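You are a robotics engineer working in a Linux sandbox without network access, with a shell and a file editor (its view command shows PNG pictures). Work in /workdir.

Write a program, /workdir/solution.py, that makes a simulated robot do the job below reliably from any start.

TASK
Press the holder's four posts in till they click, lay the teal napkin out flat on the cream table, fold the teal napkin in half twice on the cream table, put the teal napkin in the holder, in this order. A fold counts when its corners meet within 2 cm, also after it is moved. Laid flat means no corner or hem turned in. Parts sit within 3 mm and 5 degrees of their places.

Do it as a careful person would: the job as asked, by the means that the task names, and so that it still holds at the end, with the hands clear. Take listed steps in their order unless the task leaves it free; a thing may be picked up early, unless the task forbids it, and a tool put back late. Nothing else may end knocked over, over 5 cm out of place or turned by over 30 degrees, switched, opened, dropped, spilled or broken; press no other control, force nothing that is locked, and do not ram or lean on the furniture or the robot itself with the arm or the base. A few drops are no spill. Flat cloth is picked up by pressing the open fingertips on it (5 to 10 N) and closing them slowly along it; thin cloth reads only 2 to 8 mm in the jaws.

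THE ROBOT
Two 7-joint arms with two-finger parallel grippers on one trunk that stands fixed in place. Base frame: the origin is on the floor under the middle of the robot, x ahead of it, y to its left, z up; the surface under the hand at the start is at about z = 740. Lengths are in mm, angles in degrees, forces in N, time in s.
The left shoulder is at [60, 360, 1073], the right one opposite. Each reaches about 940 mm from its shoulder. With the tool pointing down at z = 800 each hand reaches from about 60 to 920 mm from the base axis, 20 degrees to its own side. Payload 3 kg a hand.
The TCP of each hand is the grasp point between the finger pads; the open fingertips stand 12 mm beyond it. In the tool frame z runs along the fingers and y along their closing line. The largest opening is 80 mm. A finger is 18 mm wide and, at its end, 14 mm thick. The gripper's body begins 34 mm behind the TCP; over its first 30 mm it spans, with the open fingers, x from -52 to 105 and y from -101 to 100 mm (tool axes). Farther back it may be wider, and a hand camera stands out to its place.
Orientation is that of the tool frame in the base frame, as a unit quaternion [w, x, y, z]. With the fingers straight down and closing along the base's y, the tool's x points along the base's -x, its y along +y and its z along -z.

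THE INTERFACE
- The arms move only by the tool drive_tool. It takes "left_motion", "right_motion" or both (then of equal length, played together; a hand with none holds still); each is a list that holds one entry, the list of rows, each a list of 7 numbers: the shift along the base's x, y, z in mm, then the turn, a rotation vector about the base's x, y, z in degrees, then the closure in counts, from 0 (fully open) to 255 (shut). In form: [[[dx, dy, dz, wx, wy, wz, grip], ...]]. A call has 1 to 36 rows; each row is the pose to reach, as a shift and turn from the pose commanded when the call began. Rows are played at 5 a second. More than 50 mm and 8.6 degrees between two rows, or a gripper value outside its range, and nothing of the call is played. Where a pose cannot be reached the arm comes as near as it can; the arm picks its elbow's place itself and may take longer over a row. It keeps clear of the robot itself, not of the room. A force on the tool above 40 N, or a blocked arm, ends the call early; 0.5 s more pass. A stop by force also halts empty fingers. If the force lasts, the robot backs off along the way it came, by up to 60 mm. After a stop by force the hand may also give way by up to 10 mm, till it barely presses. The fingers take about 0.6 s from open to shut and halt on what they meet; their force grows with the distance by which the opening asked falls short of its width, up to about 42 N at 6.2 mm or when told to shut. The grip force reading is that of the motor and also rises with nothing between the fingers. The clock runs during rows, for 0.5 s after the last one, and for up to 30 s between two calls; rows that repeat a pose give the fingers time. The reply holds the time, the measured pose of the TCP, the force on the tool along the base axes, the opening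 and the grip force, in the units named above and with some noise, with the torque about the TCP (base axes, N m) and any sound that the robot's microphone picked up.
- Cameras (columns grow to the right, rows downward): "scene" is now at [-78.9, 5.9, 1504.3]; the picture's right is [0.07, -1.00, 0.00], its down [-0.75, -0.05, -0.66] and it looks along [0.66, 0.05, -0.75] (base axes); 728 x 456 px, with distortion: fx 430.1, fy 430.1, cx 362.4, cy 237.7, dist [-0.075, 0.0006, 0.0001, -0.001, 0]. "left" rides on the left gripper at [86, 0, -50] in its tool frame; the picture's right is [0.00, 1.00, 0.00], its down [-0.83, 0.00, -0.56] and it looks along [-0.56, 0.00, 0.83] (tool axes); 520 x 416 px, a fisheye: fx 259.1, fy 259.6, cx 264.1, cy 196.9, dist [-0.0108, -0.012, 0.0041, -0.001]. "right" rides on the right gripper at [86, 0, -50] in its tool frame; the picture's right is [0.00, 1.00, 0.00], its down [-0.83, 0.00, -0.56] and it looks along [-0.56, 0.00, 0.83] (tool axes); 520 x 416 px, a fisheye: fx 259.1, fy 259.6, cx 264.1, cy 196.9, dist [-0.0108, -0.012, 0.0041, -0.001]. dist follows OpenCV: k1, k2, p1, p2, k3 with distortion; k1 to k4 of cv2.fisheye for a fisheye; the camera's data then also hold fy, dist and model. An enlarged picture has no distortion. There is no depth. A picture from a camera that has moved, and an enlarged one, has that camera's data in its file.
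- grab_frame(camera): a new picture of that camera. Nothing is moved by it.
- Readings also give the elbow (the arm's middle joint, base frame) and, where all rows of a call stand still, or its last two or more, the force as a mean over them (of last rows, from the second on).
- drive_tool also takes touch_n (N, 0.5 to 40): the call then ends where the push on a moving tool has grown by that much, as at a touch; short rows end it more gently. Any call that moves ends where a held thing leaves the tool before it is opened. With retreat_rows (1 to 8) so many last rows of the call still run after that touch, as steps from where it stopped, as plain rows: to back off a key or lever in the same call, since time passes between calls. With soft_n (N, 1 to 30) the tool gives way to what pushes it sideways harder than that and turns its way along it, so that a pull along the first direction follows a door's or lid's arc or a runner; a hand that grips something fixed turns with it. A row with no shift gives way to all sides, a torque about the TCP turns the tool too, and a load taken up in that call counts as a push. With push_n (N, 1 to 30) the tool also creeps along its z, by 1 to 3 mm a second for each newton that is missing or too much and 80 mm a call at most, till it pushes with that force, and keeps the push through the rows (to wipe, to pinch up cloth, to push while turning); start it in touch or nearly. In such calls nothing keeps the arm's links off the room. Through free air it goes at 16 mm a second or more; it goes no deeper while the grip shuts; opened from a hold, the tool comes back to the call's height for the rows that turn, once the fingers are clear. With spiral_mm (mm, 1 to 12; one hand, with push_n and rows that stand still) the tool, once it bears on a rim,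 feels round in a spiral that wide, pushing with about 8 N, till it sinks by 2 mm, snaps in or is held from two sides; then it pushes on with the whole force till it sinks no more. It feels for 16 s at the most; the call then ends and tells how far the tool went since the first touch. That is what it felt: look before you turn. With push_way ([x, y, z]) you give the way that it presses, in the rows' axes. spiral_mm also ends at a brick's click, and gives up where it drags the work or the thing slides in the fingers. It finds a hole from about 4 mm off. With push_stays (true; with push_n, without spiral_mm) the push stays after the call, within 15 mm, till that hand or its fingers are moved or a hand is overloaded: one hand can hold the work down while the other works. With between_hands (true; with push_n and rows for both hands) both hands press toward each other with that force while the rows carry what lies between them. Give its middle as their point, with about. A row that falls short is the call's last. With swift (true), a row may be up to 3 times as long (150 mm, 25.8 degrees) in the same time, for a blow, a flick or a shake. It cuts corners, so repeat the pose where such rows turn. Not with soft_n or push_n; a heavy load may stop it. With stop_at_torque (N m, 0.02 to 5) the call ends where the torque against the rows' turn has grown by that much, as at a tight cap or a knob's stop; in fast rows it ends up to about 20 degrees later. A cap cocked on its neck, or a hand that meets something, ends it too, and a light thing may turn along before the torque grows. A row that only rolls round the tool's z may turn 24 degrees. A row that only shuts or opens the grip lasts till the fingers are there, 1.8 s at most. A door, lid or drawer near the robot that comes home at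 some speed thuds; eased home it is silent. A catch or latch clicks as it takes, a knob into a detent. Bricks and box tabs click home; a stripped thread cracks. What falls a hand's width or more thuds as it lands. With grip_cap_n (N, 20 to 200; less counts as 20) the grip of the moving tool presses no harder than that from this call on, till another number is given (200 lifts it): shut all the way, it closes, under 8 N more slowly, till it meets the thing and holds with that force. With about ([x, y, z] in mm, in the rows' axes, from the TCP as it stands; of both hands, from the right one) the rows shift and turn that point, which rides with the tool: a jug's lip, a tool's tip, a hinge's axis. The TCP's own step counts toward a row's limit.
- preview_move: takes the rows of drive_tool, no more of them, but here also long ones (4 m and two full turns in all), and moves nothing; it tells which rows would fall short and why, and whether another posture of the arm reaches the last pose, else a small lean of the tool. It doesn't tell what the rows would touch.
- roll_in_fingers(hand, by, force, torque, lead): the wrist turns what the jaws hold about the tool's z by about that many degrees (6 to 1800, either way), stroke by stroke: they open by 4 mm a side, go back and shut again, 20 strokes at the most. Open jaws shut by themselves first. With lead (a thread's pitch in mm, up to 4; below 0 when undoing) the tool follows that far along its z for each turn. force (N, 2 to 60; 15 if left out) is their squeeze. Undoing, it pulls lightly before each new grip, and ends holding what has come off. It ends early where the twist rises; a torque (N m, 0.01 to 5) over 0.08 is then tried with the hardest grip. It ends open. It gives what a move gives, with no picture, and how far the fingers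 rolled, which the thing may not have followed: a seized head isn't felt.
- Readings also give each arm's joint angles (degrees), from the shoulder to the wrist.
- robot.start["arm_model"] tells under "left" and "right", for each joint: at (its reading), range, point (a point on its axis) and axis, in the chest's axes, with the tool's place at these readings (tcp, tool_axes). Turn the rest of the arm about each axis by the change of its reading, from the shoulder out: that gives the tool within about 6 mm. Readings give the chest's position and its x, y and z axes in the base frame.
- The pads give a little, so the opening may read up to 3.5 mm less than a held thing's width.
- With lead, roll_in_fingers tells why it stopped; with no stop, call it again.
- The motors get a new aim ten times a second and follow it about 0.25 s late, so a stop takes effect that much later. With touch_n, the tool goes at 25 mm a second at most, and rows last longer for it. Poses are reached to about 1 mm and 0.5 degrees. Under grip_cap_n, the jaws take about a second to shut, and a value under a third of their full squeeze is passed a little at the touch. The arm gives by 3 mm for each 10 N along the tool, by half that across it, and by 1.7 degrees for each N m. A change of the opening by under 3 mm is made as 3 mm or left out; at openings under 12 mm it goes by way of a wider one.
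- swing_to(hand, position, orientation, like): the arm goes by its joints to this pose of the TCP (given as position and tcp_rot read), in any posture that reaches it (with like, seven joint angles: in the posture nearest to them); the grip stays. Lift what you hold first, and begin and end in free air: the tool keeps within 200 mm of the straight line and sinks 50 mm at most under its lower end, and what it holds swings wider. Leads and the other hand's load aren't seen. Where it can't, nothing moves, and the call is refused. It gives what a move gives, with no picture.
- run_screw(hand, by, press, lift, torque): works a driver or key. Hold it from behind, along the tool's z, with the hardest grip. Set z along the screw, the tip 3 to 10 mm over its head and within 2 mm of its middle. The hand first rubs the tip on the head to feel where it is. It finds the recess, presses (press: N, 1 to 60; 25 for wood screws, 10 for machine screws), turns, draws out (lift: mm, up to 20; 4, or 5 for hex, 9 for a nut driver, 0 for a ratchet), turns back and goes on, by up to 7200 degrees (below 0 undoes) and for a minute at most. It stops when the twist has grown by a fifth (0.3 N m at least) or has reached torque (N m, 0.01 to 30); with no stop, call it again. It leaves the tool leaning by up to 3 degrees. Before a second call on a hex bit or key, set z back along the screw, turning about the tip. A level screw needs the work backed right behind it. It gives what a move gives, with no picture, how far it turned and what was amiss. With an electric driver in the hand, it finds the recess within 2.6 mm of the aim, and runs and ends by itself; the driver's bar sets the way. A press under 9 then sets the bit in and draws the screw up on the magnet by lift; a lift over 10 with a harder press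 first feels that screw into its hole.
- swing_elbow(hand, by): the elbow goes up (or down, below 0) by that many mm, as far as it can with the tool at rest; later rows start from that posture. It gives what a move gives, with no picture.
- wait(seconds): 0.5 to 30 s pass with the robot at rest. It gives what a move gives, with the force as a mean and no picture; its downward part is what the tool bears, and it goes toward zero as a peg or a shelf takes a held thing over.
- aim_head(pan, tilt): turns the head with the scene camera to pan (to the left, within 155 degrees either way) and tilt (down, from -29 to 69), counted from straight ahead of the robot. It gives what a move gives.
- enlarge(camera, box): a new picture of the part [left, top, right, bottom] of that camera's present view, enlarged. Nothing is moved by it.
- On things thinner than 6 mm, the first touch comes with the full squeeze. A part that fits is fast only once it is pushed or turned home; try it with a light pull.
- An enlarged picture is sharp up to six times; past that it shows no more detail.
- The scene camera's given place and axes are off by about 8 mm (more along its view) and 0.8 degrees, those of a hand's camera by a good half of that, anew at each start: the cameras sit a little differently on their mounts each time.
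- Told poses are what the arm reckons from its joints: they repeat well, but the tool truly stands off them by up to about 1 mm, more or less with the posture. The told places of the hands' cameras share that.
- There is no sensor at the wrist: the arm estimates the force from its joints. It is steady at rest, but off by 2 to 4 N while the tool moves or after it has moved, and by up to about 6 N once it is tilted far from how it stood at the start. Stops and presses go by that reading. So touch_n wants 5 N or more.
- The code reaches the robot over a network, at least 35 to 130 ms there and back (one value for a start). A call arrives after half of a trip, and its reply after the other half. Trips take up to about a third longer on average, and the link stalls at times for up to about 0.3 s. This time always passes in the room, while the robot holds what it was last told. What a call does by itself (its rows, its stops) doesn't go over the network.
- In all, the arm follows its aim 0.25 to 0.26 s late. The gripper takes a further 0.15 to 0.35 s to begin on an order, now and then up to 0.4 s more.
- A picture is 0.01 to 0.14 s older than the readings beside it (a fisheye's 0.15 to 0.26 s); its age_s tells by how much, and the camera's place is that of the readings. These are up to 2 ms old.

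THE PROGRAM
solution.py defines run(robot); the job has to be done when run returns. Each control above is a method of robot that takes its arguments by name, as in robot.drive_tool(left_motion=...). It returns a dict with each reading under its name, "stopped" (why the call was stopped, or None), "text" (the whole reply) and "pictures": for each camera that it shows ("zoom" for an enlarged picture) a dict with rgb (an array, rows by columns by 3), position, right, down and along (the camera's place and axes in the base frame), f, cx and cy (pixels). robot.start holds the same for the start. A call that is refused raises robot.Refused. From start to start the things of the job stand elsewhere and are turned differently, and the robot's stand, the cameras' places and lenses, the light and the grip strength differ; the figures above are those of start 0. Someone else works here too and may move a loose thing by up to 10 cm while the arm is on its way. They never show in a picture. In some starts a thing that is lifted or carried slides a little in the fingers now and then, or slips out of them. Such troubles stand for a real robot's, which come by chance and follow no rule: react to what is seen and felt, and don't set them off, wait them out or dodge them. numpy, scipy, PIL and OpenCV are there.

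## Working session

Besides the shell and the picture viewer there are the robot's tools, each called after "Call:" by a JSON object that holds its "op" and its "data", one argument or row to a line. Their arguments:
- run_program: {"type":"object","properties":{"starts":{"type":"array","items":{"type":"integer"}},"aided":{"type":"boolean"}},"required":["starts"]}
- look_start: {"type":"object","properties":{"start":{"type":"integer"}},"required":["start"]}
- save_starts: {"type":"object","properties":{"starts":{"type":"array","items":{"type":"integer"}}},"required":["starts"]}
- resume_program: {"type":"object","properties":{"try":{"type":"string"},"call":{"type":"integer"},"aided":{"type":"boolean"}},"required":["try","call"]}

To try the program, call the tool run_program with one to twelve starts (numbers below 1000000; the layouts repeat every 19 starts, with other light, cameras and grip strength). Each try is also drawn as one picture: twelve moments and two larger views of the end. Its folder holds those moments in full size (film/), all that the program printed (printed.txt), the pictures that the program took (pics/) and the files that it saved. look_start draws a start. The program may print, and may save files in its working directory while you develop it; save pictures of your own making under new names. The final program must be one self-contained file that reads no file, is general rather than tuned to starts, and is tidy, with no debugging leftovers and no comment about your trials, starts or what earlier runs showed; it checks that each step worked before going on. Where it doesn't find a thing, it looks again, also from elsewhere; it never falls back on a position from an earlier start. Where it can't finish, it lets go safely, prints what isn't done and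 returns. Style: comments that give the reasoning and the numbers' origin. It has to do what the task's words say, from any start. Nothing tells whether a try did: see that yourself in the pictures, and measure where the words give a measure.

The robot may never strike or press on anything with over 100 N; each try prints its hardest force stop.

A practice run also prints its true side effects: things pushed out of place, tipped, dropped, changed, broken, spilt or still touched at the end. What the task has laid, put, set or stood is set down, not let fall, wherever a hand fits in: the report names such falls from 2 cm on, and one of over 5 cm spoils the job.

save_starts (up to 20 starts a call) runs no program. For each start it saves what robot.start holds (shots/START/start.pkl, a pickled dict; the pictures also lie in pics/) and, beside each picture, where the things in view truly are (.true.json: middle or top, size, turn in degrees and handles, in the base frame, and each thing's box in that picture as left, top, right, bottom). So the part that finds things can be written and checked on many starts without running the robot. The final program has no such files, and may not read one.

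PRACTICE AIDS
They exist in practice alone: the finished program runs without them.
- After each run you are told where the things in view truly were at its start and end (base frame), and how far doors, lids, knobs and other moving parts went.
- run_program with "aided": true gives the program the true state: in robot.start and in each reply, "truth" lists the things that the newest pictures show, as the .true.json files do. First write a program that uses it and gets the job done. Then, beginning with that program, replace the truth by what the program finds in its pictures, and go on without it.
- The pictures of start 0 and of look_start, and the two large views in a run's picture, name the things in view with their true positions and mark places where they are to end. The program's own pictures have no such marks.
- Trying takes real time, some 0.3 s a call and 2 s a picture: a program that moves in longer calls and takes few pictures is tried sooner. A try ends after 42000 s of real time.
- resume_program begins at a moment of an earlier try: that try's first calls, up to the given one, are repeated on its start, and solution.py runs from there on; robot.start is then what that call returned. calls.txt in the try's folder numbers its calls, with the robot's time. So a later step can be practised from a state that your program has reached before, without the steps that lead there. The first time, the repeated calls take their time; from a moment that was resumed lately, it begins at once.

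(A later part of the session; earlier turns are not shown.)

```bash
cd /workdir && python3 - <<'E'
import re
p='src/g_napkin.py'; s=open(p).read()
s=s.replace('''        """Lifts the strip by its middle, so that it hangs doubled, and lays it down.

        An end of two layers could only be taken by a deep loop, which would leave its corners creased.
        The left fingers stand on the lower layer's lip, since on top they would take the upper layer alone.
        """''','''        """Lifts the strip by its middle, so that it hangs doubled, and lays it down.

        An end of two layers could only be taken by a deep loop, which would leave its corners creased.
        """''')
s=s.replace('''        pinches = {"left": Pinch(rim + 3 * line, angle + 90, MIDDLE_JAWS, tilts=(-3,), tilt=-3),
                   "right": Pinch(rim - 174 * line, angle + 90, MIDDLE_JAWS, tilts=(0, 6, 12, -6))}
''','''        pinches = {hand: Pinch(rim - depth * line, angle + 90, 62.0, tilts=(6, 9, 12, 15), tilt=9, push=LAYERS_PUSH)
                   for hand, depth in (("left", 20), ("right", 168))}
''')
s=s.replace('''        def route(hold):    # the left camera has to be on the outer side
            return heading(hold.yaws["left"] + hold.angle) @ line < 0 and lift(hold) + lay(hold)

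        poses = hands.plan(pinches, route)
''','''        poses = hands.plan(pinches, lambda hold: lift(hold) + lay(hold))
''')
s=s.replace('''        rim = rim + (shifts["left"] @ line if across is None else -across) * line
        overlap = np.clip(lip_width(views["left"], self.room.cream["left"], rim, -line) - 1.5, 3.0, 7.5)
''','''        across = (shifts["left"] @ line if across is None else -across) * line
''')
s=s.replace('''shifts[hand] = rim - pinches["left"].place + (FINGER[0] / 2 - overlap) * line + (along - 3) * ahead''','''shifts[hand] = across + (along - 3) * ahead''')
s=s.replace('''log("  middle", across, "lip", lip_width(views["left"], self.room.cream["left"], rim, -line), C is not None and ((C[:, :2] - rim) @''','''log("  middle", C is not None and ((C[:, :2] - rim - shifts["left"]) @''')
s=s.replace('''level_grid(rim, -line, ahead, (10, 22), (-8, 8))''','''level_grid(rim + across, -line, ahead, (4, 16), (-8, 8))''')
s=s.replace('''            if REGRIP: hands.regrip("left", -14 * line)  # DEV\n''','')
s=s.replace('''REGRIP = False  # DEV\n''','').replace('''MIDDLE_JAWS = 52.0      # two layers need a longer span to buckle\n''','')
s=re.sub(r'LIP = 10.0 .*\n','',s).replace('HEM_INSET + 3 + LIP','HEM_INSET + 3')
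s=s.replace('2 * abs(outline.width - 189)','2 * abs(outline.width - 180)')
open(p,'w').write(s)
p='src/e_shape.py'; s=open(p).read()
a=s.index('def lip_width'); b=s.index('def find_corner'); open(p,'w').write(s[:a]+s[b:])
p='src/f_cloth.py'; s=open(p).read()
a=s.index('    def regrip'); b=s.index('    def carry('); s=s[:a]+s[b:]
s=s.replace('''PINCH_PUSH = 7.0            # the task gives 5 to 10 N
''','''PINCH_PUSH = 7.0            # the task gives 5 to 10 N
LAYERS_PUSH = 22.0          # a lower layer is only dragged by the one on it, and needs more to buckle
''')
s=s.replace('''tilt=0):
        self.place, self.angle, self.jaws, self.free, self.tilt = np.array(place), angle, jaws, free, tilt
        self.sweep, self.step, self.corner, self.tilts = np.array(sweep), step, corner, tilts''','''tilt=0, push=PINCH_PUSH):
        self.place, self.angle, self.jaws, self.free, self.tilt = np.array(place), angle, jaws, free, tilt
        self.sweep, self.step, self.corner, self.tilts, self.push = np.array(sweep), step, corner, tilts, push''')
s=s.replace('''        self.press(PINCH_PUSH, poses)''','''        push = max(pinch.push for pinch in pinches.values())
        self.press(PINCH_PUSH, poses)
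        if push > PINCH_PUSH:   # in two stages, since the hand creeps the faster the more is missing
            self.press(push, poses)''').replace('''for h, pinch in pinches.items()}, PINCH_PUSH)''','''for h, pinch in pinches.items()}, push)''')
open(p,'w').write(s)
E
cat src/d_posts.py | sed -n 1,470p | grep -n "def \|raise" ; cat src/b_vision.py
```

```text
16:    def __init__(self, room):
28:    def pose_over(self, hand, place, z, tilt=0.0, spare=0.0):
32:    def lift(self, hand):
36:    def crosswise(self, hand, pose):
40:    def regrip_crosswise(self, hand, pose):
48:    def sight_hole(self, hand, pose):
53:    def doubt_seats(self):
57:    def take_from_block(self):
63:            raise Trouble("the posts' block could not be made out")
70:            raise Trouble("a post in the block is out of reach")
86:    def take_upright(self, place, foot_z, hole):
100:    def lying_grips(self, post, level, offsets, turns, tilts, jaws):
115:    def grip_lying(self, hand, pose, jaws, width):
133:    def free_lying(self, post, level):
155:            raise Trouble("a post has rolled to where no hand gets at it")
159:    def take_lying(self, post, level):
193:    def views_of_table(self):
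206:    def examine(self, view, bar):
237:    def seek(self):
257:    def uncover(self, places=None, margin=0.0):
271:    def take_loose(self, hole):
284:                raise Trouble("a post that fell is not to be found")
292:    def push_down(self, hand, force):
301:    def peck(self, hand, pose):
318:    def bear(self, hand, pose):
332:    def stand(self, hand):
342:    def aim(self, hand, pose):
358:    def set_in(self, hand, pose):
370:    def clicked(self):
374:    def press_home(self, hand):
397:    def insert(self, hand, hole):
419:    def reached_by(self, hand, hole, tilt=0.0):
423:    def draw_near(self, empty):
436:    def next_hole(self):
448:        raise Trouble("a hole of the holder is out of reach")
450:    def run(self):
464:        raise Trouble("a post was lost or would not go in")
# ---- The things, as measured on them ----
TABLE_SIZE = (690.0, 990.0)
COUNTER_GAP = 20.0      # walls touch the table's left and far edges; a higher counter stands so far off the right one
HOLDER_SIDE, HOLDER_Z = 270.0, 758.0
HOLES = 121.0 * np.array([[1, 0], [0, 1], [-1, 0], [0, -1]])   # one in the middle of each side
HOLE_RADIUS = 7.3
BLOCK_SIZE, BLOCK_Z = (200.0, 40.0), 758.0
SEATS = np.array([[-75.0, 0], [-25, 0], [25, 0], [75, 0]])     # the posts' places in the block
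POST_RADIUS, POST_LENGTH, POST_FOOT_Z = 7.0, 69.0, 744.0       # block and holder take 14 mm of it
BALL_RADIUS = 7.6                                              # a post ends in a ball at its top
POST_SEEN = 0.35                                               # posts score 0.5 to 0.8, bare table under 0.2
# The cameras' mount errors by the description: degrees, then mm, most along the view.
MOUNT_SPREAD = {camera: share * np.array([0.8, 0.8, 0.8, 8.0, 8.0, 20.0])
                for camera, share in (("scene", 1.0), ("left", 0.6), ("right", 0.6))}


# ---- Finding the rigid things ----

def tints(view, cream=np.zeros(3), blur=0.7):
    """Log red/green, log green/blue and log brightness, each less the table's own value.

    Ratios hardly change in shadow, and taking the table as zero removes a camera's
    colour cast. In the first, teal is under -0.3, beech near 0.17, the holder near 0.35.
    """
    logs = np.log(cv2.GaussianBlur(view.rgb.astype(np.float32), (0, 0), blur) + 4.0)
    out = np.dstack([logs[..., 0] - logs[..., 1], logs[..., 1] - logs[..., 2], logs[..., 1]])
    return (out - cream).astype(np.float32)


def seen(view, points, margin=4):
    """Which points fall into the picture; a hand camera's own fingers and dark rim are left out."""
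    uv = view.project(points)
    inside = np.all((uv > margin) & (uv < view.size - margin), axis=-1)
    if view.picture.get("model") == "fisheye":
        xy = (uv - view.middle) / view.focal
        # The fingertips begin 0.25 rad under the axis; the lens is dark beyond 1.05 rad.
        inside &= (xy[..., 1] < 0.24) & (np.linalg.norm(xy, axis=-1) < 1.0)
    return inside


def cream_of(view, area):
    """The table's tints in this camera: it fills most of that area, so the median is its own."""
    chart = Chart(np.mean(area, 0), 500.0, 8.0)
    grid = chart.grid(TABLE_Z)
    return np.median(view.sample(grid, tints(view))[chart.mask(area) & seen(view, grid)], axis=0)


def best_rectangle(chart, score, size, angles, rim=0.0):
    """The pose at which a rectangle covers the most score, and its mean score there.

    With a rim, the score in a band that wide round it counts against it.
    """
    best = (-np.inf, None)
    half = math.ceil((math.hypot(*size) / 2 + 1.5 * rim) / chart.step) * chart.step
    stencil = Chart((0, 0), half, chart.step)
    for angle in angles:
        inner = stencil.mask(placed(rectangle(*size), (0, 0, angle)))
        band = stencil.mask(placed(rectangle(size[0] + 2 * rim, size[1] + 2 * rim), (0, 0, angle))) & ~inner
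        kernel = inner / inner.sum() - band / max(band.sum(), 1)
        fit = cv2.filter2D(score.astype(np.float32), -1, kernel.astype(np.float32), borderType=cv2.BORDER_CONSTANT)
        _, value, _, cell = cv2.minMaxLoc(fit)
        if value > best[0]:
            best = (value, np.array([*chart.places(cell), angle]))
    return best[1], best[0]


def find_table(view, cream):
    chart = Chart((680.0, 50.0), np.array([560.0, 680.0]), 4.0)
    t = view.sample(chart.grid(TABLE_Z), tints(view, cream, 1.2))
    # The walls are yellower by 0.3, the counter is bluer by 0.12, the table's front is darker.
    top = (np.abs(t[..., 0]) < 0.06) & (t[..., 1] > -0.075) & (t[..., 1] < 0.12) & (t[..., 2] > -0.3)
    pose, share = best_rectangle(chart, top, TABLE_SIZE, np.arange(-8.0, 8.1, 1.0))
    return pose if share > 0.5 else None


def box_edges(view, feature, pose, size, top_z, reach, light=None):
    """Points (place, side) of a flat box's outline, where the feature falls off outward."""
    corners = placed(rectangle(*size), pose)
    steps = np.arange(-reach, reach + 0.01, 0.25)
    found = []
    for side in range(4):
        a, b = corners[side], corners[(side + 1) % 4]
        out = -left_of(unit(b - a))
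        # Where the camera sees the side face, the outline is that face's lower edge. A dark face runs
        # into its shadow there, so with `light` given the step from the top to the face is taken.
        slant = (view.eye[:2] - a) @ out / (view.eye[2] - top_z)
        image, z = (light, top_z) if light is not None and slant > 0.2 else (feature, TABLE_Z if slant > 0 else top_z)
        count = int(dist(a, b) / 4)
        feet = a + np.linspace(0.08, 0.92, count)[:, None] * (b - a)
        lines = feet[:, None] + steps[:, None] * out
        lines = np.dstack([lines, np.full(lines.shape[:2], z)])
        fall = -ndimage.gaussian_filter1d(view.sample(lines, image), 3.0, order=1, mode="nearest")
        fall = ndimage.uniform_filter1d(fall, 3, axis=0)
        for row, i in enumerate(fall.argmax(1)):
            if 0 < i < len(steps) - 1 and fall[row, i] > 0.012 and seen(view, lines[row, i]):
                found.append((lines[row, i, :2], side))
    return found


def fit_box(view, feature, pose, size, top_z, reaches, slack, light=None):
    """A flat box's pose from its outline, and how many points of each side lie within `slack` of it."""
    for reach in reaches:
        edges = box_edges(view, feature, pose, size, top_z, reach, light)
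        if len(edges) < 30:
            return pose, np.zeros(4, int)
        points, sides = np.array([e[0] for e in edges]), np.array([e[1] for e in edges])
        halves = np.where(sides % 2 == 0, size[1], size[0]) / 2

        def misfit(q):
            outward = np.array([heading(q[2] - 90 + 90 * s) for s in range(4)])[sides]
            return np.sum((points - q[:2]) * outward, axis=1) - halves

        pose = optimize.least_squares(misfit, pose, loss="soft_l1", f_scale=slack / 2).x
        fit = optimize.least_squares(misfit, pose, loss="cauchy", f_scale=slack / 2)
        pose = fit.x
    return pose, np.bincount(sides[np.abs(fit.fun) < slack], minlength=4)


def find_holder(view, cream, table, loaded=False):
    """The holder's pose, or None. Glare gives parts of it the table's tint, so its outline decides.

    With `loaded`, the napkin may cover half of it.
    """
    chart = Chart(table, np.array([370.0, 520.0]), 3.0)
    grid = chart.grid(HOLDER_Z - 5)
    t = tints(view, cream)
    wood = np.clip(np.minimum(t[..., 0] / 0.2, 0.2 - t[..., 2] / 0.4), 0, 1) + loaded * 0.5 * (t[..., 0] < -0.15)
    score = view.sample(grid, wood.astype(np.float32)) * (seen(view, grid) & chart.mask(placed(rectangle(*TABLE_SIZE), table)))
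    pose, share = best_rectangle(chart, score, (HOLDER_SIDE,) * 2, np.arange(-45.0, 45.0, 2.0), 20.0)
    if share < 0.3:
        return None
    outline = np.clip((t[..., 0] - 0.6 * t[..., 2]) / 0.5, 0, 1) * (t[..., 0] > -0.1)
    pose, counts = fit_box(view, outline, pose, (HOLDER_SIDE,) * 2, HOLDER_Z, (28.0, 12.0, 8.0), 4.0, t[..., 2])
    log("   holder", pose, round(share, 2), counts)  # DEV
    return pose if min(counts[0] + counts[2], counts[1] + counts[3]) >= 20 else None


def find_hole(view, guess, reach):
    """The middle of the dark hole within `reach` of a guess, or None."""
    if not seen(view, at(guess, HOLDER_Z), 12):
        return None
    chart = Chart(guess, reach + 15.0, 0.5)
    light = np.log(view.sample(chart.grid(HOLDER_Z)).astype(np.float32).mean(2) + 6.0)
    radius = np.hypot(*(np.indices((51, 51)) - 25)) * chart.step
    disc, ring = radius < HOLE_RADIUS - 1, (radius > HOLE_RADIUS + 1.5) & (radius < 12.5)
    contrast = cv2.filter2D(light, -1, (ring / ring.sum() - disc / disc.sum()).astype(np.float32))
    contrast[np.linalg.norm(chart.grid(0)[..., :2] - guess[:2], axis=-1) > reach] = 0
    _, value, _, cell = cv2.minMaxLoc(contrast)
    if value < 0.25:
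        return None
    # The rim is where it gets lighter outward; a circle through it is not misled by a shiny bottom.
    spokes = np.array([heading(a) for a in range(0, 360, 12)])
    steps = np.arange(3.0, 11.6, 0.25)
    rays = chart.places(cell) + spokes[:, None] * steps[:, None]
    profile = view.sample(np.dstack([rays, np.full(rays.shape[:2], HOLDER_Z)]), view.rgb.astype(np.float32)).mean(2)
    rim = rays[np.arange(len(spokes)), ndimage.gaussian_filter1d(profile, 3.0, order=1, mode="nearest").argmax(1)]
    fit = optimize.least_squares(lambda c: np.linalg.norm(rim - c[:2], axis=1) - c[2],
                                 [*chart.places(cell), HOLE_RADIUS], loss="cauchy", f_scale=0.4)
    return fit.x[:2] if abs(fit.x[2] - HOLE_RADIUS) < 1.3 and np.median(np.abs(fit.fun)) < 0.7 else None


def holes_in(view, holder):
    """{number: place} of the holes that this view shows; nothing unless three or more form the holder's pattern."""
    found = {k: find_hole(view, guess, 15.0) for k, guess in enumerate(placed(HOLES, holder))}
    found = {k: place for k, place in found.items() if place is not None}
    if len(found) < 3:
        return {}
    # As complex numbers the places are shift + turn * pattern; a camera's error changes the scale a little.
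    pattern = np.c_[np.ones(len(found)), HOLES[list(found)] @ [1, 1j]]
    places = np.array(list(found.values())) @ [1, 1j]
    misfit = pattern @ np.linalg.lstsq(pattern, places, rcond=None)[0] - places
    return found if np.abs(misfit).max() < 2.5 else {}


def fit_mounts(sightings, holder):
    """The cameras' mount errors and the holder's pose from (camera, picture, hole, pixel) sightings."""
    cameras = sorted({s[0] for s in sightings})

    def misfit(x):
        holes = placed(HOLES, x[:3])
        errors = {c: x[3 + 6 * i:9 + 6 * i] for i, c in enumerate(cameras)}
        # The told poses are good to about 0.7 mm, which weighs the holes against the spreads.
        out = [(View(picture, errors[c]).on_level(pixel, HOLDER_Z)[0] - holes[k]) / 0.7
               for c, picture, k, pixel in sightings]
        return np.concatenate(out + [errors[c] / MOUNT_SPREAD[c] for c in cameras])

    fit = optimize.least_squares(misfit, np.r_[holder, np.zeros(6 * len(cameras))], loss="soft_l1", f_scale=2.0)
    log("   mounts", {c: fit.x[3 + 6 * i:9 + 6 * i] for i, c in enumerate(cameras)}, "rms", round(0.7 * np.sqrt(np.mean(fit.fun[:2 * len(sightings)] ** 2)), 2), "n", len(sightings), "holder", fit.x[:3])  # DEV
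    return {c: fit.x[3 + 6 * i:9 + 6 * i] for i, c in enumerate(cameras)}, fit.x[:3]


def post_contrast(view, colours, feet, axes, sunk=0.0):
    """How well posts with these feet and axes (n by 3) fit the picture, `sunk` deep in a hole.

    One score each for the two sides, the ball and the foot: beech inside, another colour outside.
    """
    def units(v):
        return v / np.linalg.norm(v, axis=-1, keepdims=True)

    sight = units(feet + POST_LENGTH / 2 * axes - view.eye)
    across = units(np.cross(axes, sight))
    over = np.cross(sight, across)
    rim = np.cross(axes, across) * np.where(np.sum(axes * sight, 1, keepdims=True) < 0, 1, -1)
    arc = np.array([heading(a) for a in np.linspace(20, 160, 10)])
    # Each mark: its place along the axis, across it, over it and on the foot's rim; its way out across and over.
    marks = np.array([(t, side * POST_RADIUS, 0, 0, side, 0) for side in (-1, 1) for t in np.linspace(sunk + 2, 52, 10)]
                     + [(POST_LENGTH - BALL_RADIUS, BALL_RADIUS * c, BALL_RADIUS * s, 0, c, s) for c, s in arc]
                     + [(sunk, POST_RADIUS * c, 0, POST_RADIUS * s, 0.5 * c, -1) for c, s in arc])
    places = feet[:, None] + marks[:, :4] @ np.stack([axes, across, over, rim], 1)
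    outward = units(marks[:, 4:] @ np.stack([across, over], 1))
    inside, outside = (view.sample(places + s * outward, colours) for s in (-1.2, 1.2))
    step = np.linalg.norm((inside - outside) * [3, 3, 1], axis=-1)
    step = step / (step + 0.5) * np.clip(inside[..., 0] / 0.1, 0, 1) * seen(view, places)
    return step.reshape(-1, 4, 10).mean(2)


def find_upright_post(view, cream, guess, foot_z, reach):
    """The place of the upright post that fits best within `reach` of a guess, and its score."""
    colours, sunk = tints(view, cream), HOLDER_Z - foot_z if foot_z > TABLE_Z else 0.0
    place, best = np.asarray(guess[:2], float), []
    # The last word is the foot's: the camera's mount was measured at that distance, not at the ball's.
    for half, step, parts in ((reach, 1.0, [0, 1, 2, 3]), (3.0, 0.25, [0, 1, 3])):
        feet = Chart(place, half, step).grid(foot_z).reshape(-1, 3)
        score = post_contrast(view, colours, feet, np.tile(UP, (len(feet), 1)), sunk)[:, parts].prod(1)
        place = feet[score.argmax(), :2]
        best.append(score.max() ** (1 / len(parts)))
    log("   post", place, "score", np.round(best, 2).tolist())  # DEV
    return place, best[0]


def yellowness(colours):
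    """How much yellower than the table a colour is for its brightness: lit beech 0.15 to 0.25, all else under 0."""
    return colours[..., 1] + 0.55 * np.minimum(colours[..., 2], 0)


def find_lying_post(view, cream, guess, level):
    """The pose (middle, angle from foot to ball) of the post lying near a guessed one, and its score."""
    colours, pose = tints(view, cream), guess
    for half, step, turns in ((18.0, 1.5, range(-12, 13, 4)), (2.0, 0.5, range(-3, 4))):
        middles = Chart(pose, half, step).grid(level + POST_RADIUS).reshape(-1, 3)
        angles = [pose[2] + turn + flip for turn in turns for flip in (0, 180)]
        axes = [np.tile(at(heading(angle), 0), (len(middles), 1)) for angle in angles]
        score = np.array([post_contrast(view, colours, middles - POST_LENGTH / 2 * a, a).prod(1) for a in axes])
        i, k = np.unravel_index(score.argmax(), score.shape)
        pose = np.r_[middles[k, :2], angles[i]]
    strip = placed(np.dstack(np.meshgrid(np.arange(-30, 30.1, 0.5), np.arange(-7, 7.1, 0.5))), pose)
    strip = view.sample(np.dstack([strip, np.full(strip.shape[:2], level + POST_RADIUS)]), colours)
    # The ball's end is the one with the neck, a crease 12 mm in from the end.
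    crease = np.linalg.norm(ndimage.gaussian_filter(strip, (2, 2, 0), order=(0, 2, 0)).mean(0), axis=-1)
    if crease[9:27].max() > crease[-27:-9].max():
        pose[2] += 180
    log("   lying", pose, round(score.max() ** 0.25, 2), "crease", round(crease[9:27].max() * 1000, 1), round(crease[-27:-9].max() * 1000, 1), "yellow", round(float(np.median(yellowness(strip))), 2))  # DEV
    return pose, score.max() ** 0.25 * (np.median(yellowness(strip)) > 0.05)


def find_beech_bar(view, cream, table, known):
    """The pose of the post-sized patch of beech outside the known things (sets of points), or None."""
    chart = Chart(table, np.array([350.0, 520.0]), 2.0)
    grid = chart.grid(TABLE_Z + 12)

    def shade(points):
        points = view.eye + (points - view.eye) * (grid[0, 0, 2] - view.eye[2]) / (points[:, 2:] - view.eye[2])
        return chart.mask(cv2.convexHull(points[:, :2].astype(np.float32))[:, 0])

    score = np.clip(yellowness(view.sample(grid, tints(view, cream))) / 0.1 - 0.3, 0, 1) * seen(view, grid)
    # The walls are coloured like beech, the counter is not; a post may lean on that.
    top = rectangle(TABLE_SIZE[0] - 14, TABLE_SIZE[1] - 14) - np.outer([1, 1, 0, 0], [0, 2 * COUNTER_GAP])
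    score *= shade(np.c_[placed(top, table), np.full(4, TABLE_Z)])
    for points in known:
        score[ndimage.binary_dilation(shade(points), iterations=4)] = 0
    pose, share = best_rectangle(chart, score, (60.0, 12.0), np.arange(0.0, 180.0, 7.5), 12.0)
    log("   bar", pose, round(share, 2))  # DEV
    return pose if share > 0.3 else None


def beech_map(view, cream):
    """How like beech each pixel is, 0 to 1. Shadows on the table are tinted too, but darker for it."""
    t = tints(view, cream)
    return np.clip((t[..., 0] + 0.5 * t[..., 1] + 0.22 * np.minimum(t[..., 2], 0)) / 0.2, 0, 1) * (t[..., 0] < 0.42)


def find_block(view, cream, table, holder):
    chart = Chart(table, np.array([360.0, 510.0]), 2.5)
    grid = chart.grid(BLOCK_Z - 6)
    free = chart.mask(placed(rectangle(TABLE_SIZE[0] - 8, TABLE_SIZE[1] - 8), table)) & seen(view, grid)
    free &= ~chart.mask(placed(rectangle(HOLDER_SIDE + 24, HOLDER_SIDE + 24), holder))
    score = view.sample(grid, beech_map(view, cream)) * free
    pose, share = best_rectangle(chart, score, BLOCK_SIZE, np.arange(-90.0, 90.0, 3.0), 14.0)
    return pose if share > 0.35 else None


def refine_block(view, cream, pose):
    """The block's pose from its outline in a close view, or None if the outline isn't there."""
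    pose, counts = fit_box(view, beech_map(view, cream), pose, BLOCK_SIZE, BLOCK_Z, (12.0, 5.0, 3.0), 1.2)
    log("   block", pose, counts)  # DEV
    return pose if counts.sum() >= 35 and counts[1] + counts[3] >= 3 else None
```

```bash
cd /workdir && python3 src/build.py z0.py cap=1500; cat runs/102_start39/log.txt | head; ls runs/102_start39/pics; tail -22 runs/102_start53/log.txt | cut -c1-170; ls runs/102_start53/pics | tail -24 | grep png | tr '\n' ' '; cat src/dev.py | head -40
```

```text
2642 lines
   holder [ 631.3 -164.5  -43.7] 0.9 [ 0  0 67 67]
   holder [ 628.4 -166.5  -43.7] 0.91 [ 0  0 67 67]
   holder [ 631.6 -164.1  -43.7] 0.9 [ 0  0 67 67]
   holder [ 633.  -163.7  -43.7] 0.9 [ 0  0 67 67]
000_left.json
000_left.png
000_right.json
000_right.png
000_scene.json
000_scene.png
004_scene.json
004_scene.png
006_scene.json
006_scene.png
008_scene.json
008_scene.png
010_scene.json
010_scene.png
  peck <[ 380.1 -260.3  799. ] yaw -63 lean [-0.1  0.1]> [ 380.1 -260.4  798.6] [-0.8  4.2  4.9] t 68.7
  peck <[ 379.4 -258.9  798.6] yaw -63 lean [-0.1  0.1]> [ 379.1 -258.9  789.7] [ 2.2  0.2 -1.5] t 75.1
      heard snap 76.7
  push 12 <[ 379.2 -259.1  785.9] yaw -63 lean [0. 0.]> [-1.9  5.8 12.4] t 76.7
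   block [565.7 332.2  -1.8] [50 10 39  9]
   post [591.4 331.4] score [0.74, 0.8]
  grip left <[591.4 331.4 785. ] yaw -2 lean [ 0. -0.]> w 14.0 t 96.9
  seat offset [-0.5 -0. ]
  aim left [555.1 -89.7] [-0.5 -0. ] False [([556.0, -90.0, 837.0], 1, -132.0)] <[555.1 -89.7 843.8] yaw -42 lean [-0.1  0. ]>
  peck <[554.7 -89.3 799. ] yaw -42 lean [ 0.1 -0.1]> [555.3 -89.3 789.8] [0.  0.1 1.1] t 115.2
  push 12 <[555.8 -89.4 785.9] yaw -42 lean [-0.2 -0.4]> [-2.7  1.7 12.8] t 116.9
      stop: stopped in row 1 (left hand): the force on the tool changed by as much as was asked; the commanded pose now li {'left': <[556.2 -89.  827. ] yaw -42 lean [0.3
      heard snap 125.7
  push 30 <[557.1 -90.6 825.8] yaw -42 lean [ 0.3 -0.4]> [-4.5  7.3 30.2] t 125.7
   block [472.1 410.7 -80.3] [3 3 6 3]
   block [566.9 333.3  -1.7] [16  0 49  9]
   block [481.4 414.8 -86.8] [10  7 13  0]
  pinch <[524.2 204.8 752. ] yaw 0 lean [0. 0.]> off [ 5.3 -0.5 -0.1] F [6.2] w [3.6] t 166.2
   block [467.9 410.2 -77.7] [0 0 0 0]
   block [566.6 333.   -1.5] [16  0 50  9]
   block [480.5 413.6 -85.9] [11  7 14  0]
SEE end #0 [707. -17. -13.] 188 150 fill 0.676 cell [0.0, 0.02, 0.24] area 19 C 0 | open 0.16 top 807 hems 121 145 76 45 diag 84 159 z [753 741 763 741] t 204
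087_left.png 111_left.png 113_left.png 115_left.png 119_scene.png 120_scene.png 140_scene.png 142_left.png 144_left.png 147_left.png 150_scene.png 151_zoom.png import sys,glob,json,pickle,os
sys.path.insert(0,'/workdir/src')
import numpy as np, cv2
def load_mod():
    import types
    m=types.ModuleType('sol')
    src='\n'.join(open(p).read() for p in sorted(glob.glob('/workdir/src/[a-y]_*.py')))
    open('/tmp/sol_dev.py','w').write(src)
    exec(compile(src,'/tmp/sol_dev.py','exec'),m.__dict__); m.log=lambda *a: (print(*a) if os.environ.get('V') else None)
    return m
def pic(path):
    path=path[:-4] if path.endswith('.png') else path
    p=json.load(open(path+'.json'))
    for k in ('position','right','down','along','dist'):
        if k in p: p[k]=np.array(p[k],float)
    p['rgb']=cv2.imread(path+'.png')[...,::-1].copy(); return p
def sheet(ims,cols,W=None,name='a'):
    out=[]
    for im in ims:
        im=np.asarray(im)
        if im.dtype==bool: im=im.astype(np.uint8)*255
        if im.ndim==2: im=np.dstack([im]*3)
        im=np.clip(im,0,255).astype(np.uint8)
        if W: im=cv2.resize(im,None,fx=W/im.shape[1],fy=W/im.shape[1],interpolation=cv2.INTER_AREA)
        out.append(im)
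    H=max(i.shape[0] for i in out); Wd=max(i.shape[1] for i in out)
    o=np.zeros((H*((len(out)+cols-1)//cols),Wd*cols,3),np.uint8)
    for k,im in enumerate(out): o[k//cols*H:k//cols*H+im.shape[0],k%cols*Wd:k%cols*Wd+im.shape[1]]=im
    cv2.imwrite(f'/workdir/v/{name}.png',o[...,::-1])
from layouts import layout, rect
import re
def mounts(d):
    l=[x for x in open(d+'/log.txt') if 'mounts' in x][0]
    return {c:np.array([float(v) for v in re.findall(r'-?[\d.]+',s)]) for c,s in re.findall(r"'(\w+)': array\(\[([^\]]*)\]",l)}
```

```bash
cd /workdir && cat > /tmp/p1.py <<'E'
import sys; sys.path.insert(0,'/workdir/src')
from dev import *
m=load_mod()
p=pic('runs/102_start39/pics/004_scene'); q=pic('runs/102_start53/pics/111_left'); r=pic('runs/102_start53/pics/113_left')
v=m.View(q); cream=m.cream_of(m.View(pic(sorted(glob.glob('runs/102_start53/pics/*_left.png'))[1])),m.placed(m.rectangle(690,990),(570,20,0)))
sheet([cv2.resize(p['rgb'][60:340,250:600],(520,416)),q['rgb'],r['rgb'],255*m.beech_map(v,cream)],4,420)
E
python3 /tmp/p1.py
```

```text
(no output)
```

View /workdir/v/a.png

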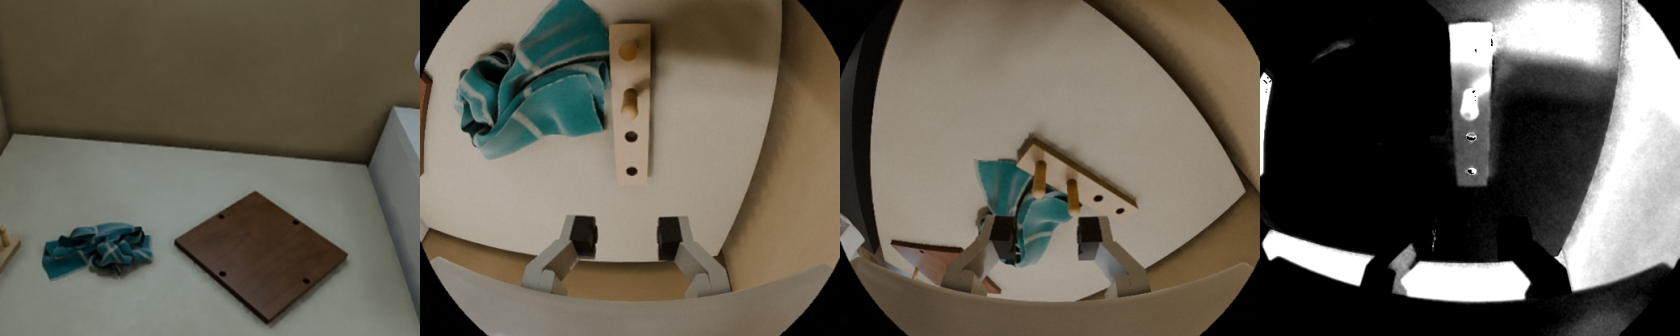

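```bash
cd /workdir && cat > /tmp/p2.py <<'E'
import sys; sys.path.insert(0,'/workdir/src')
from dev import *
m=load_mod()
ims=[]
v=m.View(pic('runs/102_start39/pics/004_scene')); cream=m.cream_of(v,m.placed(m.rectangle(450,750),(675,75,0))); T=m.find_table(v,cream); Hh=m.find_holder(v,cream,T); print(T,Hh,layout(39%19))
br=m.best_rectangle
def b(*a):
    r=br(*a); print(r); return r
m.best_rectangle=b; m.find_block(v,cream,T,Hh)
ims+=[cv2.resize(v.rgb[160:320,160:360],(520,416)),cv2.resize(255*m.beech_map(v,cream)[160:320,160:360],(520,416))]
t=m.tints(v,cream); print(t[240,248],t[228,256],t[260,235])
q=pic('runs/102_start53/pics/111_left'); v=m.View(q); cream=m.cream_of(m.View(pic(sorted(glob.glob('runs/102_start53/pics/*_left.png'))[1])),m.placed(m.rectangle(690,990),(570,20,0)))
t=m.tints(v,cream)
with np.printoptions(precision=2): print('shadow',t[40,370],t[50,330],'block',t[220,255],t[190,260],t[40,245],'table',t[200,350])
sheet(ims,2,520)
E
python3 /tmp/p2.py; ls shots | tr '\n' ' '; ls src/*.py | grep -v '/z' | tr '\n' ' '
```

```text
[ 640. -118.    0.] [ 631.3 -164.5  -43.7] {'napkin holder': {'name': 'napkin holder', 'centre': [653.0, -169.0, 749.0], 'size': [270.0, 270.0, 18.0], 'yaw': 137.0, 'tilt': 0, 'foot_top_z': [740.0, 758.0], 'box': [128, 134, 306, 286]}, 'teal napkin': {'name': 'teal napkin', 'centre': [605.0, 169.0, 763.0], 'corners': [[598.0, 62.0, 753.0], [669.0, 75.0, 741.0], [602.0, 304.0, 750.0], [507.0, 269.0, 741.0]], 'top_z': 807.0, 'own_corners': [[535.0, 127.0, 744.0], [669.0, 75.0, 741.0], [593.0, 183.0, 806.0], [507.0, 269.0, 741.0]], 'lies_open': 0.19, 'box': [329, 160, 437, 242]}, 'cream table': {'name': 'cream table', 'top': [670.0, 20.0, 740.0], 'size': [990.0, 690.0], 'yaw': -90.0}, 'holder': {'name': 'holder', 'top': [653.0, -169.0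, 758.0], 'size': [228.0, 228.0], 'yaw': 137.0}, 'drilled block': {'name': 'drilled block', 'centre': [505.0, 400.0, 749.0], 'size': [40.0, 200.0, 18.0], 'yaw': -102.0, 'tilt': 0, 'foot_top_z': [740.0, 758.0], 'box': [444, 115, 507, 211]}, 'posts': [[431.0, 416.0, 778.0], [480.0, 405.0, 778.0], [529.0, 394.0, 778.0], [578.0, 384.0, 778.0]]}
(array([320., 272., -90.]), 0.1491566151380539)
[ 0.   0.  -0.1] [ 0.   0.  -0.1] [ 0.   0.  -0.1]
shadow [ 0.19  0.42 -0.83] [ 0.2   0.43 -0.87] block [0.05 0.05 0.11] [0.05 0.05 0.1 ] [ 0.18  0.3  -0.36] table [0.   0.02 0.07]
0 1 10 11 12 13 14 15 16 17 18 2 3 4 5 6 7 8 9 src/a_core.py src/b_vision.py src/base0.py src/build.py src/c_room.py src/d_posts.py src/dev.py src/e_shape.py src/f_cloth.py src/g_napkin.py src/h_main.py src/layouts.py src/sheet.py src/x1.py src/x2.py src/x3.py src/x4.py src/x5.py 
```

View /workdir/v/a.png

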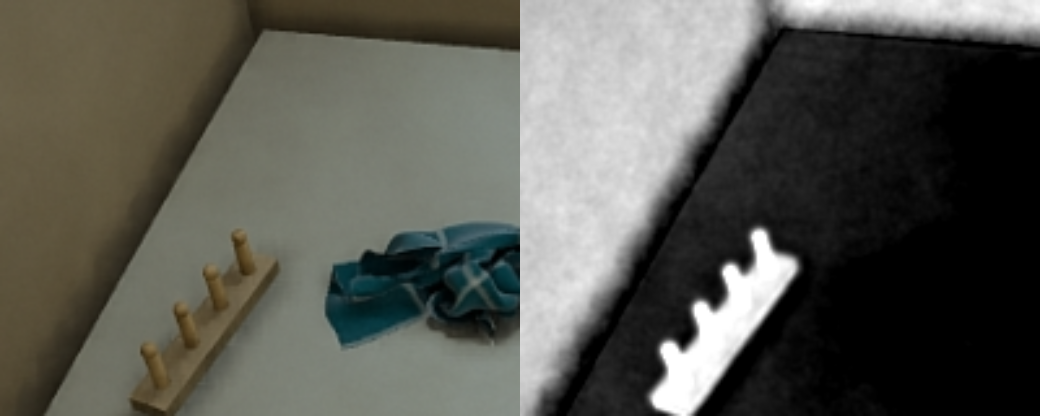

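```bash
cd /workdir && cat > /tmp/p3.py <<'E'
import sys; sys.path.insert(0,'/workdir/src')
from dev import *
m=load_mod()
def new(view,cream):
    chart = m.Chart((680.0, 50.0), np.array([560.0, 680.0]), 4.0)
    grid=chart.grid(740)
    t = view.sample(grid, m.tints(view, cream, 1.2))
    top = (np.abs(t[..., 0]) < 0.08) & (t[..., 1] > -0.075) & (t[..., 1] < 0.16) & (t[..., 2] > -0.8)
    sc=(1.0*top-(t[...,1]>0.16))*m.seen(view,grid)
    return m.best_rectangle(chart, sc, m.TABLE_SIZE, np.arange(-8.0, 8.1, 1.0),30.0),sc
seen={}
for r in sorted(glob.glob('runs/*')):
    s=int(r.split('start')[1]); f=sorted(glob.glob(r+'/pics/00[1-9]_scene.png'))
    if f: seen[s]=f[0]
ims=[]
for s,f in sorted(seen.items()):
    v=m.View(pic(f)); cream=m.cream_of(v,m.placed(m.rectangle(450,750),(675,75,0))); T=np.r_[layout(s%19)['cream table']['top'][:2],0]
    (p,sh),sc=new(v,cream); o=m.find_table(v,cream); print(s,o is not None and (o-T).astype(int),(p-T).astype(int),round(sh,2),end=' | ' if s%3 else '\n')
    if s in (39,53,0,7,11,16): ims.append(127+127*sc)
sheet(ims,6,280)
E
python3 /tmp/p3.py
```

```text
38 [4 4 0] [12 12  0] 0.87 | 39 [ -30 -138    0] [-18  10   0] 1.22
40 [-18   4   1] [-10  -4   0] 1.15 | 41 [  8 -16   0] [20 -8  0] 0.99 | 43 [16  6  0] [28 98  0] 0.9 | 45 [ 34 -18   0] [58 -6  2] 0.79
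46 [ 6 14  0] [14 26  0] 0.96 | 49 [  6 -18   0] [14  2  0] 0.79 | 51 [-10  10   0] [-2 18  0] 1.08
53 [ -2 -14   0] [10  2  0] 0.9 | 54 [-6  6  1] [ 2 14  2] 1.0
56 [ -34 -134    1] [-30  -6   0] 1.15 | 
```

View /workdir/v/a.png

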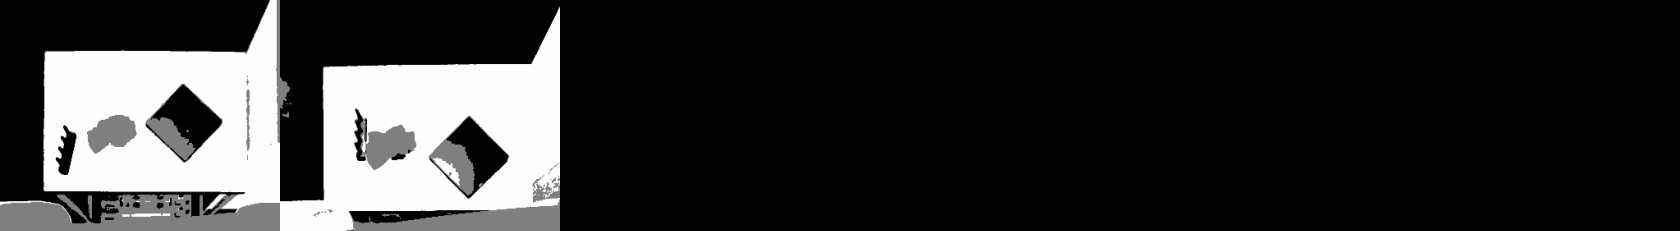

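Call:
{"op": "save_starts", "data": {
  "starts": [1000,1001,1002,1003,1004,1005,1006,1007,1008,1009,1010,1011,1012,1013,1014,1015,1016,1017,1018,1019]
}}

```text
shots/1000: start.pkl, pics/000_scene.true.json, pics/000_right.true.json, pics/000_left.true.json
shots/1001: start.pkl, pics/000_scene.true.json, pics/000_right.true.json, pics/000_left.true.json
shots/1002: start.pkl, pics/000_scene.true.json, pics/000_right.true.json, pics/000_left.true.json
shots/1003: start.pkl, pics/000_scene.true.json, pics/000_right.true.json, pics/000_left.true.json
shots/1004: start.pkl, pics/000_scene.true.json, pics/000_right.true.json, pics/000_left.true.json
shots/1005: start.pkl, pics/000_scene.true.json, pics/000_right.true.json, pics/000_left.true.json
shots/1006: start.pkl, pics/000_scene.true.json, pics/000_right.true.json, pics/000_left.true.json
shots/1007: start.pkl, pics/000_scene.true.json, pics/000_right.true.json, pics/000_left.true.json
shots/1008: start.pkl, pics/000_scene.true.json, pics/000_right.true.json, pics/000_left.true.json
shots/1009: start.pkl, pics/000_scene.true.json, pics/000_right.true.json, pics/000_left.true.json
shots/1010: start.pkl, pics/000_scene.true.json, pics/000_right.true.json, pics/000_left.true.json
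shots/1011: start.pkl, pics/000_scene.true.json, pics/000_right.true.json, pics/000_left.true.json
shots/1012: start.pkl, pics/000_scene.true.json, pics/000_right.true.json, pics/000_left.true.json
shots/1013: start.pkl, pics/000_scene.true.json, pics/000_right.true.json, pics/000_left.true.json
shots/1014: start.pkl, pics/000_scene.true.json, pics/000_right.true.json, pics/000_left.true.json
shots/1015: start.pkl, pics/000_scene.true.json, pics/000_right.true.json, pics/000_left.true.json
shots/1016: start.pkl, pics/000_scene.true.json, pics/000_right.true.json, pics/000_left.true.json
shots/1017: start.pkl, pics/000_scene.true.json, pics/000_right.true.json, pics/000_left.true.json
shots/1018: start.pkl, pics/000_scene.true.json, pics/000_right.true.json, pics/000_left.true.json
shots/1019: start.pkl, pics/000_scene.true.json, pics/000_right.true.json, pics/000_left.true.json
```

Call:
{"op": "save_starts", "data": {
  "starts": [1020,1021,1022,1023,1024,1025,1026,1027,1028,1029,1030,1031,1032,1033,1034,1035,1036,1037,1038,1039]
}}

```text
shots/1020: start.pkl, pics/000_scene.true.json, pics/000_right.true.json, pics/000_left.true.json
shots/1021: start.pkl, pics/000_scene.true.json, pics/000_right.true.json, pics/000_left.true.json
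shots/1022: start.pkl, pics/000_scene.true.json, pics/000_right.true.json, pics/000_left.true.json
shots/1023: start.pkl, pics/000_scene.true.json, pics/000_right.true.json, pics/000_left.true.json
shots/1024: start.pkl, pics/000_scene.true.json, pics/000_right.true.json, pics/000_left.true.json
shots/1025: start.pkl, pics/000_scene.true.json, pics/000_right.true.json, pics/000_left.true.json
shots/1026: start.pkl, pics/000_scene.true.json, pics/000_right.true.json, pics/000_left.true.json
shots/1027: start.pkl, pics/000_scene.true.json, pics/000_right.true.json, pics/000_left.true.json
shots/1028: start.pkl, pics/000_scene.true.json, pics/000_right.true.json, pics/000_left.true.json
shots/1029: start.pkl, pics/000_scene.true.json, pics/000_right.true.json, pics/000_left.true.json
shots/1030: start.pkl, pics/000_scene.true.json, pics/000_right.true.json, pics/000_left.true.json
shots/1031: start.pkl, pics/000_scene.true.json, pics/000_right.true.json, pics/000_left.true.json
shots/1032: start.pkl, pics/000_scene.true.json, pics/000_right.true.json, pics/000_left.true.json
shots/1033: start.pkl, pics/000_scene.true.json, pics/000_right.true.json, pics/000_left.true.json
shots/1034: start.pkl, pics/000_scene.true.json, pics/000_right.true.json, pics/000_left.true.json
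shots/1035: start.pkl, pics/000_scene.true.json, pics/000_right.true.json, pics/000_left.true.json
shots/1036: start.pkl, pics/000_scene.true.json, pics/000_right.true.json, pics/000_left.true.json
shots/1037: start.pkl, pics/000_scene.true.json, pics/000_right.true.json, pics/000_left.true.json
shots/1038: start.pkl, pics/000_scene.true.json, pics/000_right.true.json, pics/000_left.true.json
shots/1039: start.pkl, pics/000_scene.true.json, pics/000_right.true.json, pics/000_left.true.json
```

```bash
cd /workdir && cat > /tmp/p4.py <<'E'
import sys; sys.path.insert(0,'/workdir/src')
from dev import *
m=load_mod(); ims=[[],[],[]]
for s in (43,45,56,49,39,38):
    v=m.View(pic(f'runs/102_start{s}/pics/004_scene')); cream=m.cream_of(v,m.placed(m.rectangle(450,750),(675,75,0)))
    g=m.Chart((680.0, 50.0), np.array([560.0, 680.0]), 4.0).grid(740); t=v.sample(g,m.tints(v,cream,1.2))
    ims[0].append(v.sample(g)); ims[1].append(128+t[...,1]*400); ims[2].append(128+t[...,0]*600)
sheet(sum(ims,[]),6,270)
E
python3 /tmp/p4.py
```

```text
Traceback (most recent call last):
  File "/tmp/p4.py", line 5, in <module>
    v=m.View(pic(f'runs/102_start{s}/pics/004_scene')); cream=m.cream_of(v,m.placed(m.rectangle(450,750),(675,75,0)))
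             ~~~^^^^^^^^^^^^^^^^^^^^^^^^^^^^^^^^^^^^^
  File "/workdir/src/dev.py", line 13, in pic
    p=json.load(open(path+'.json'))
                ~~~~^^^^^^^^^^^^^^
FileNotFoundError: [Errno 2] No such file or directory: 'runs/102_start45/pics/004_scene.json'
```

View /workdir/v/a.png

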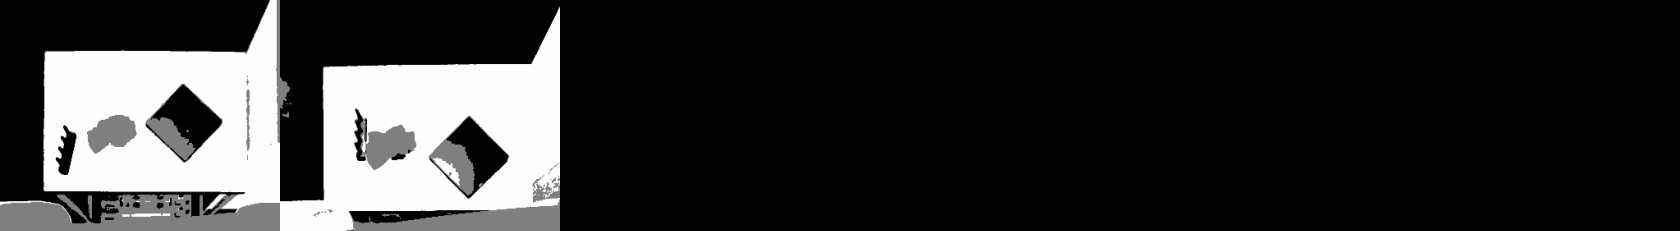

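```bash
cd /workdir && sed -i "s#pic(f'runs/102_start{s}/pics/004_scene')#pic(sorted(glob.glob(f'runs/102_start{s}/pics/00[1-9]_scene.png'))[0])#" /tmp/p4.py && python3 /tmp/p4.py
```

```text
(no output)
```

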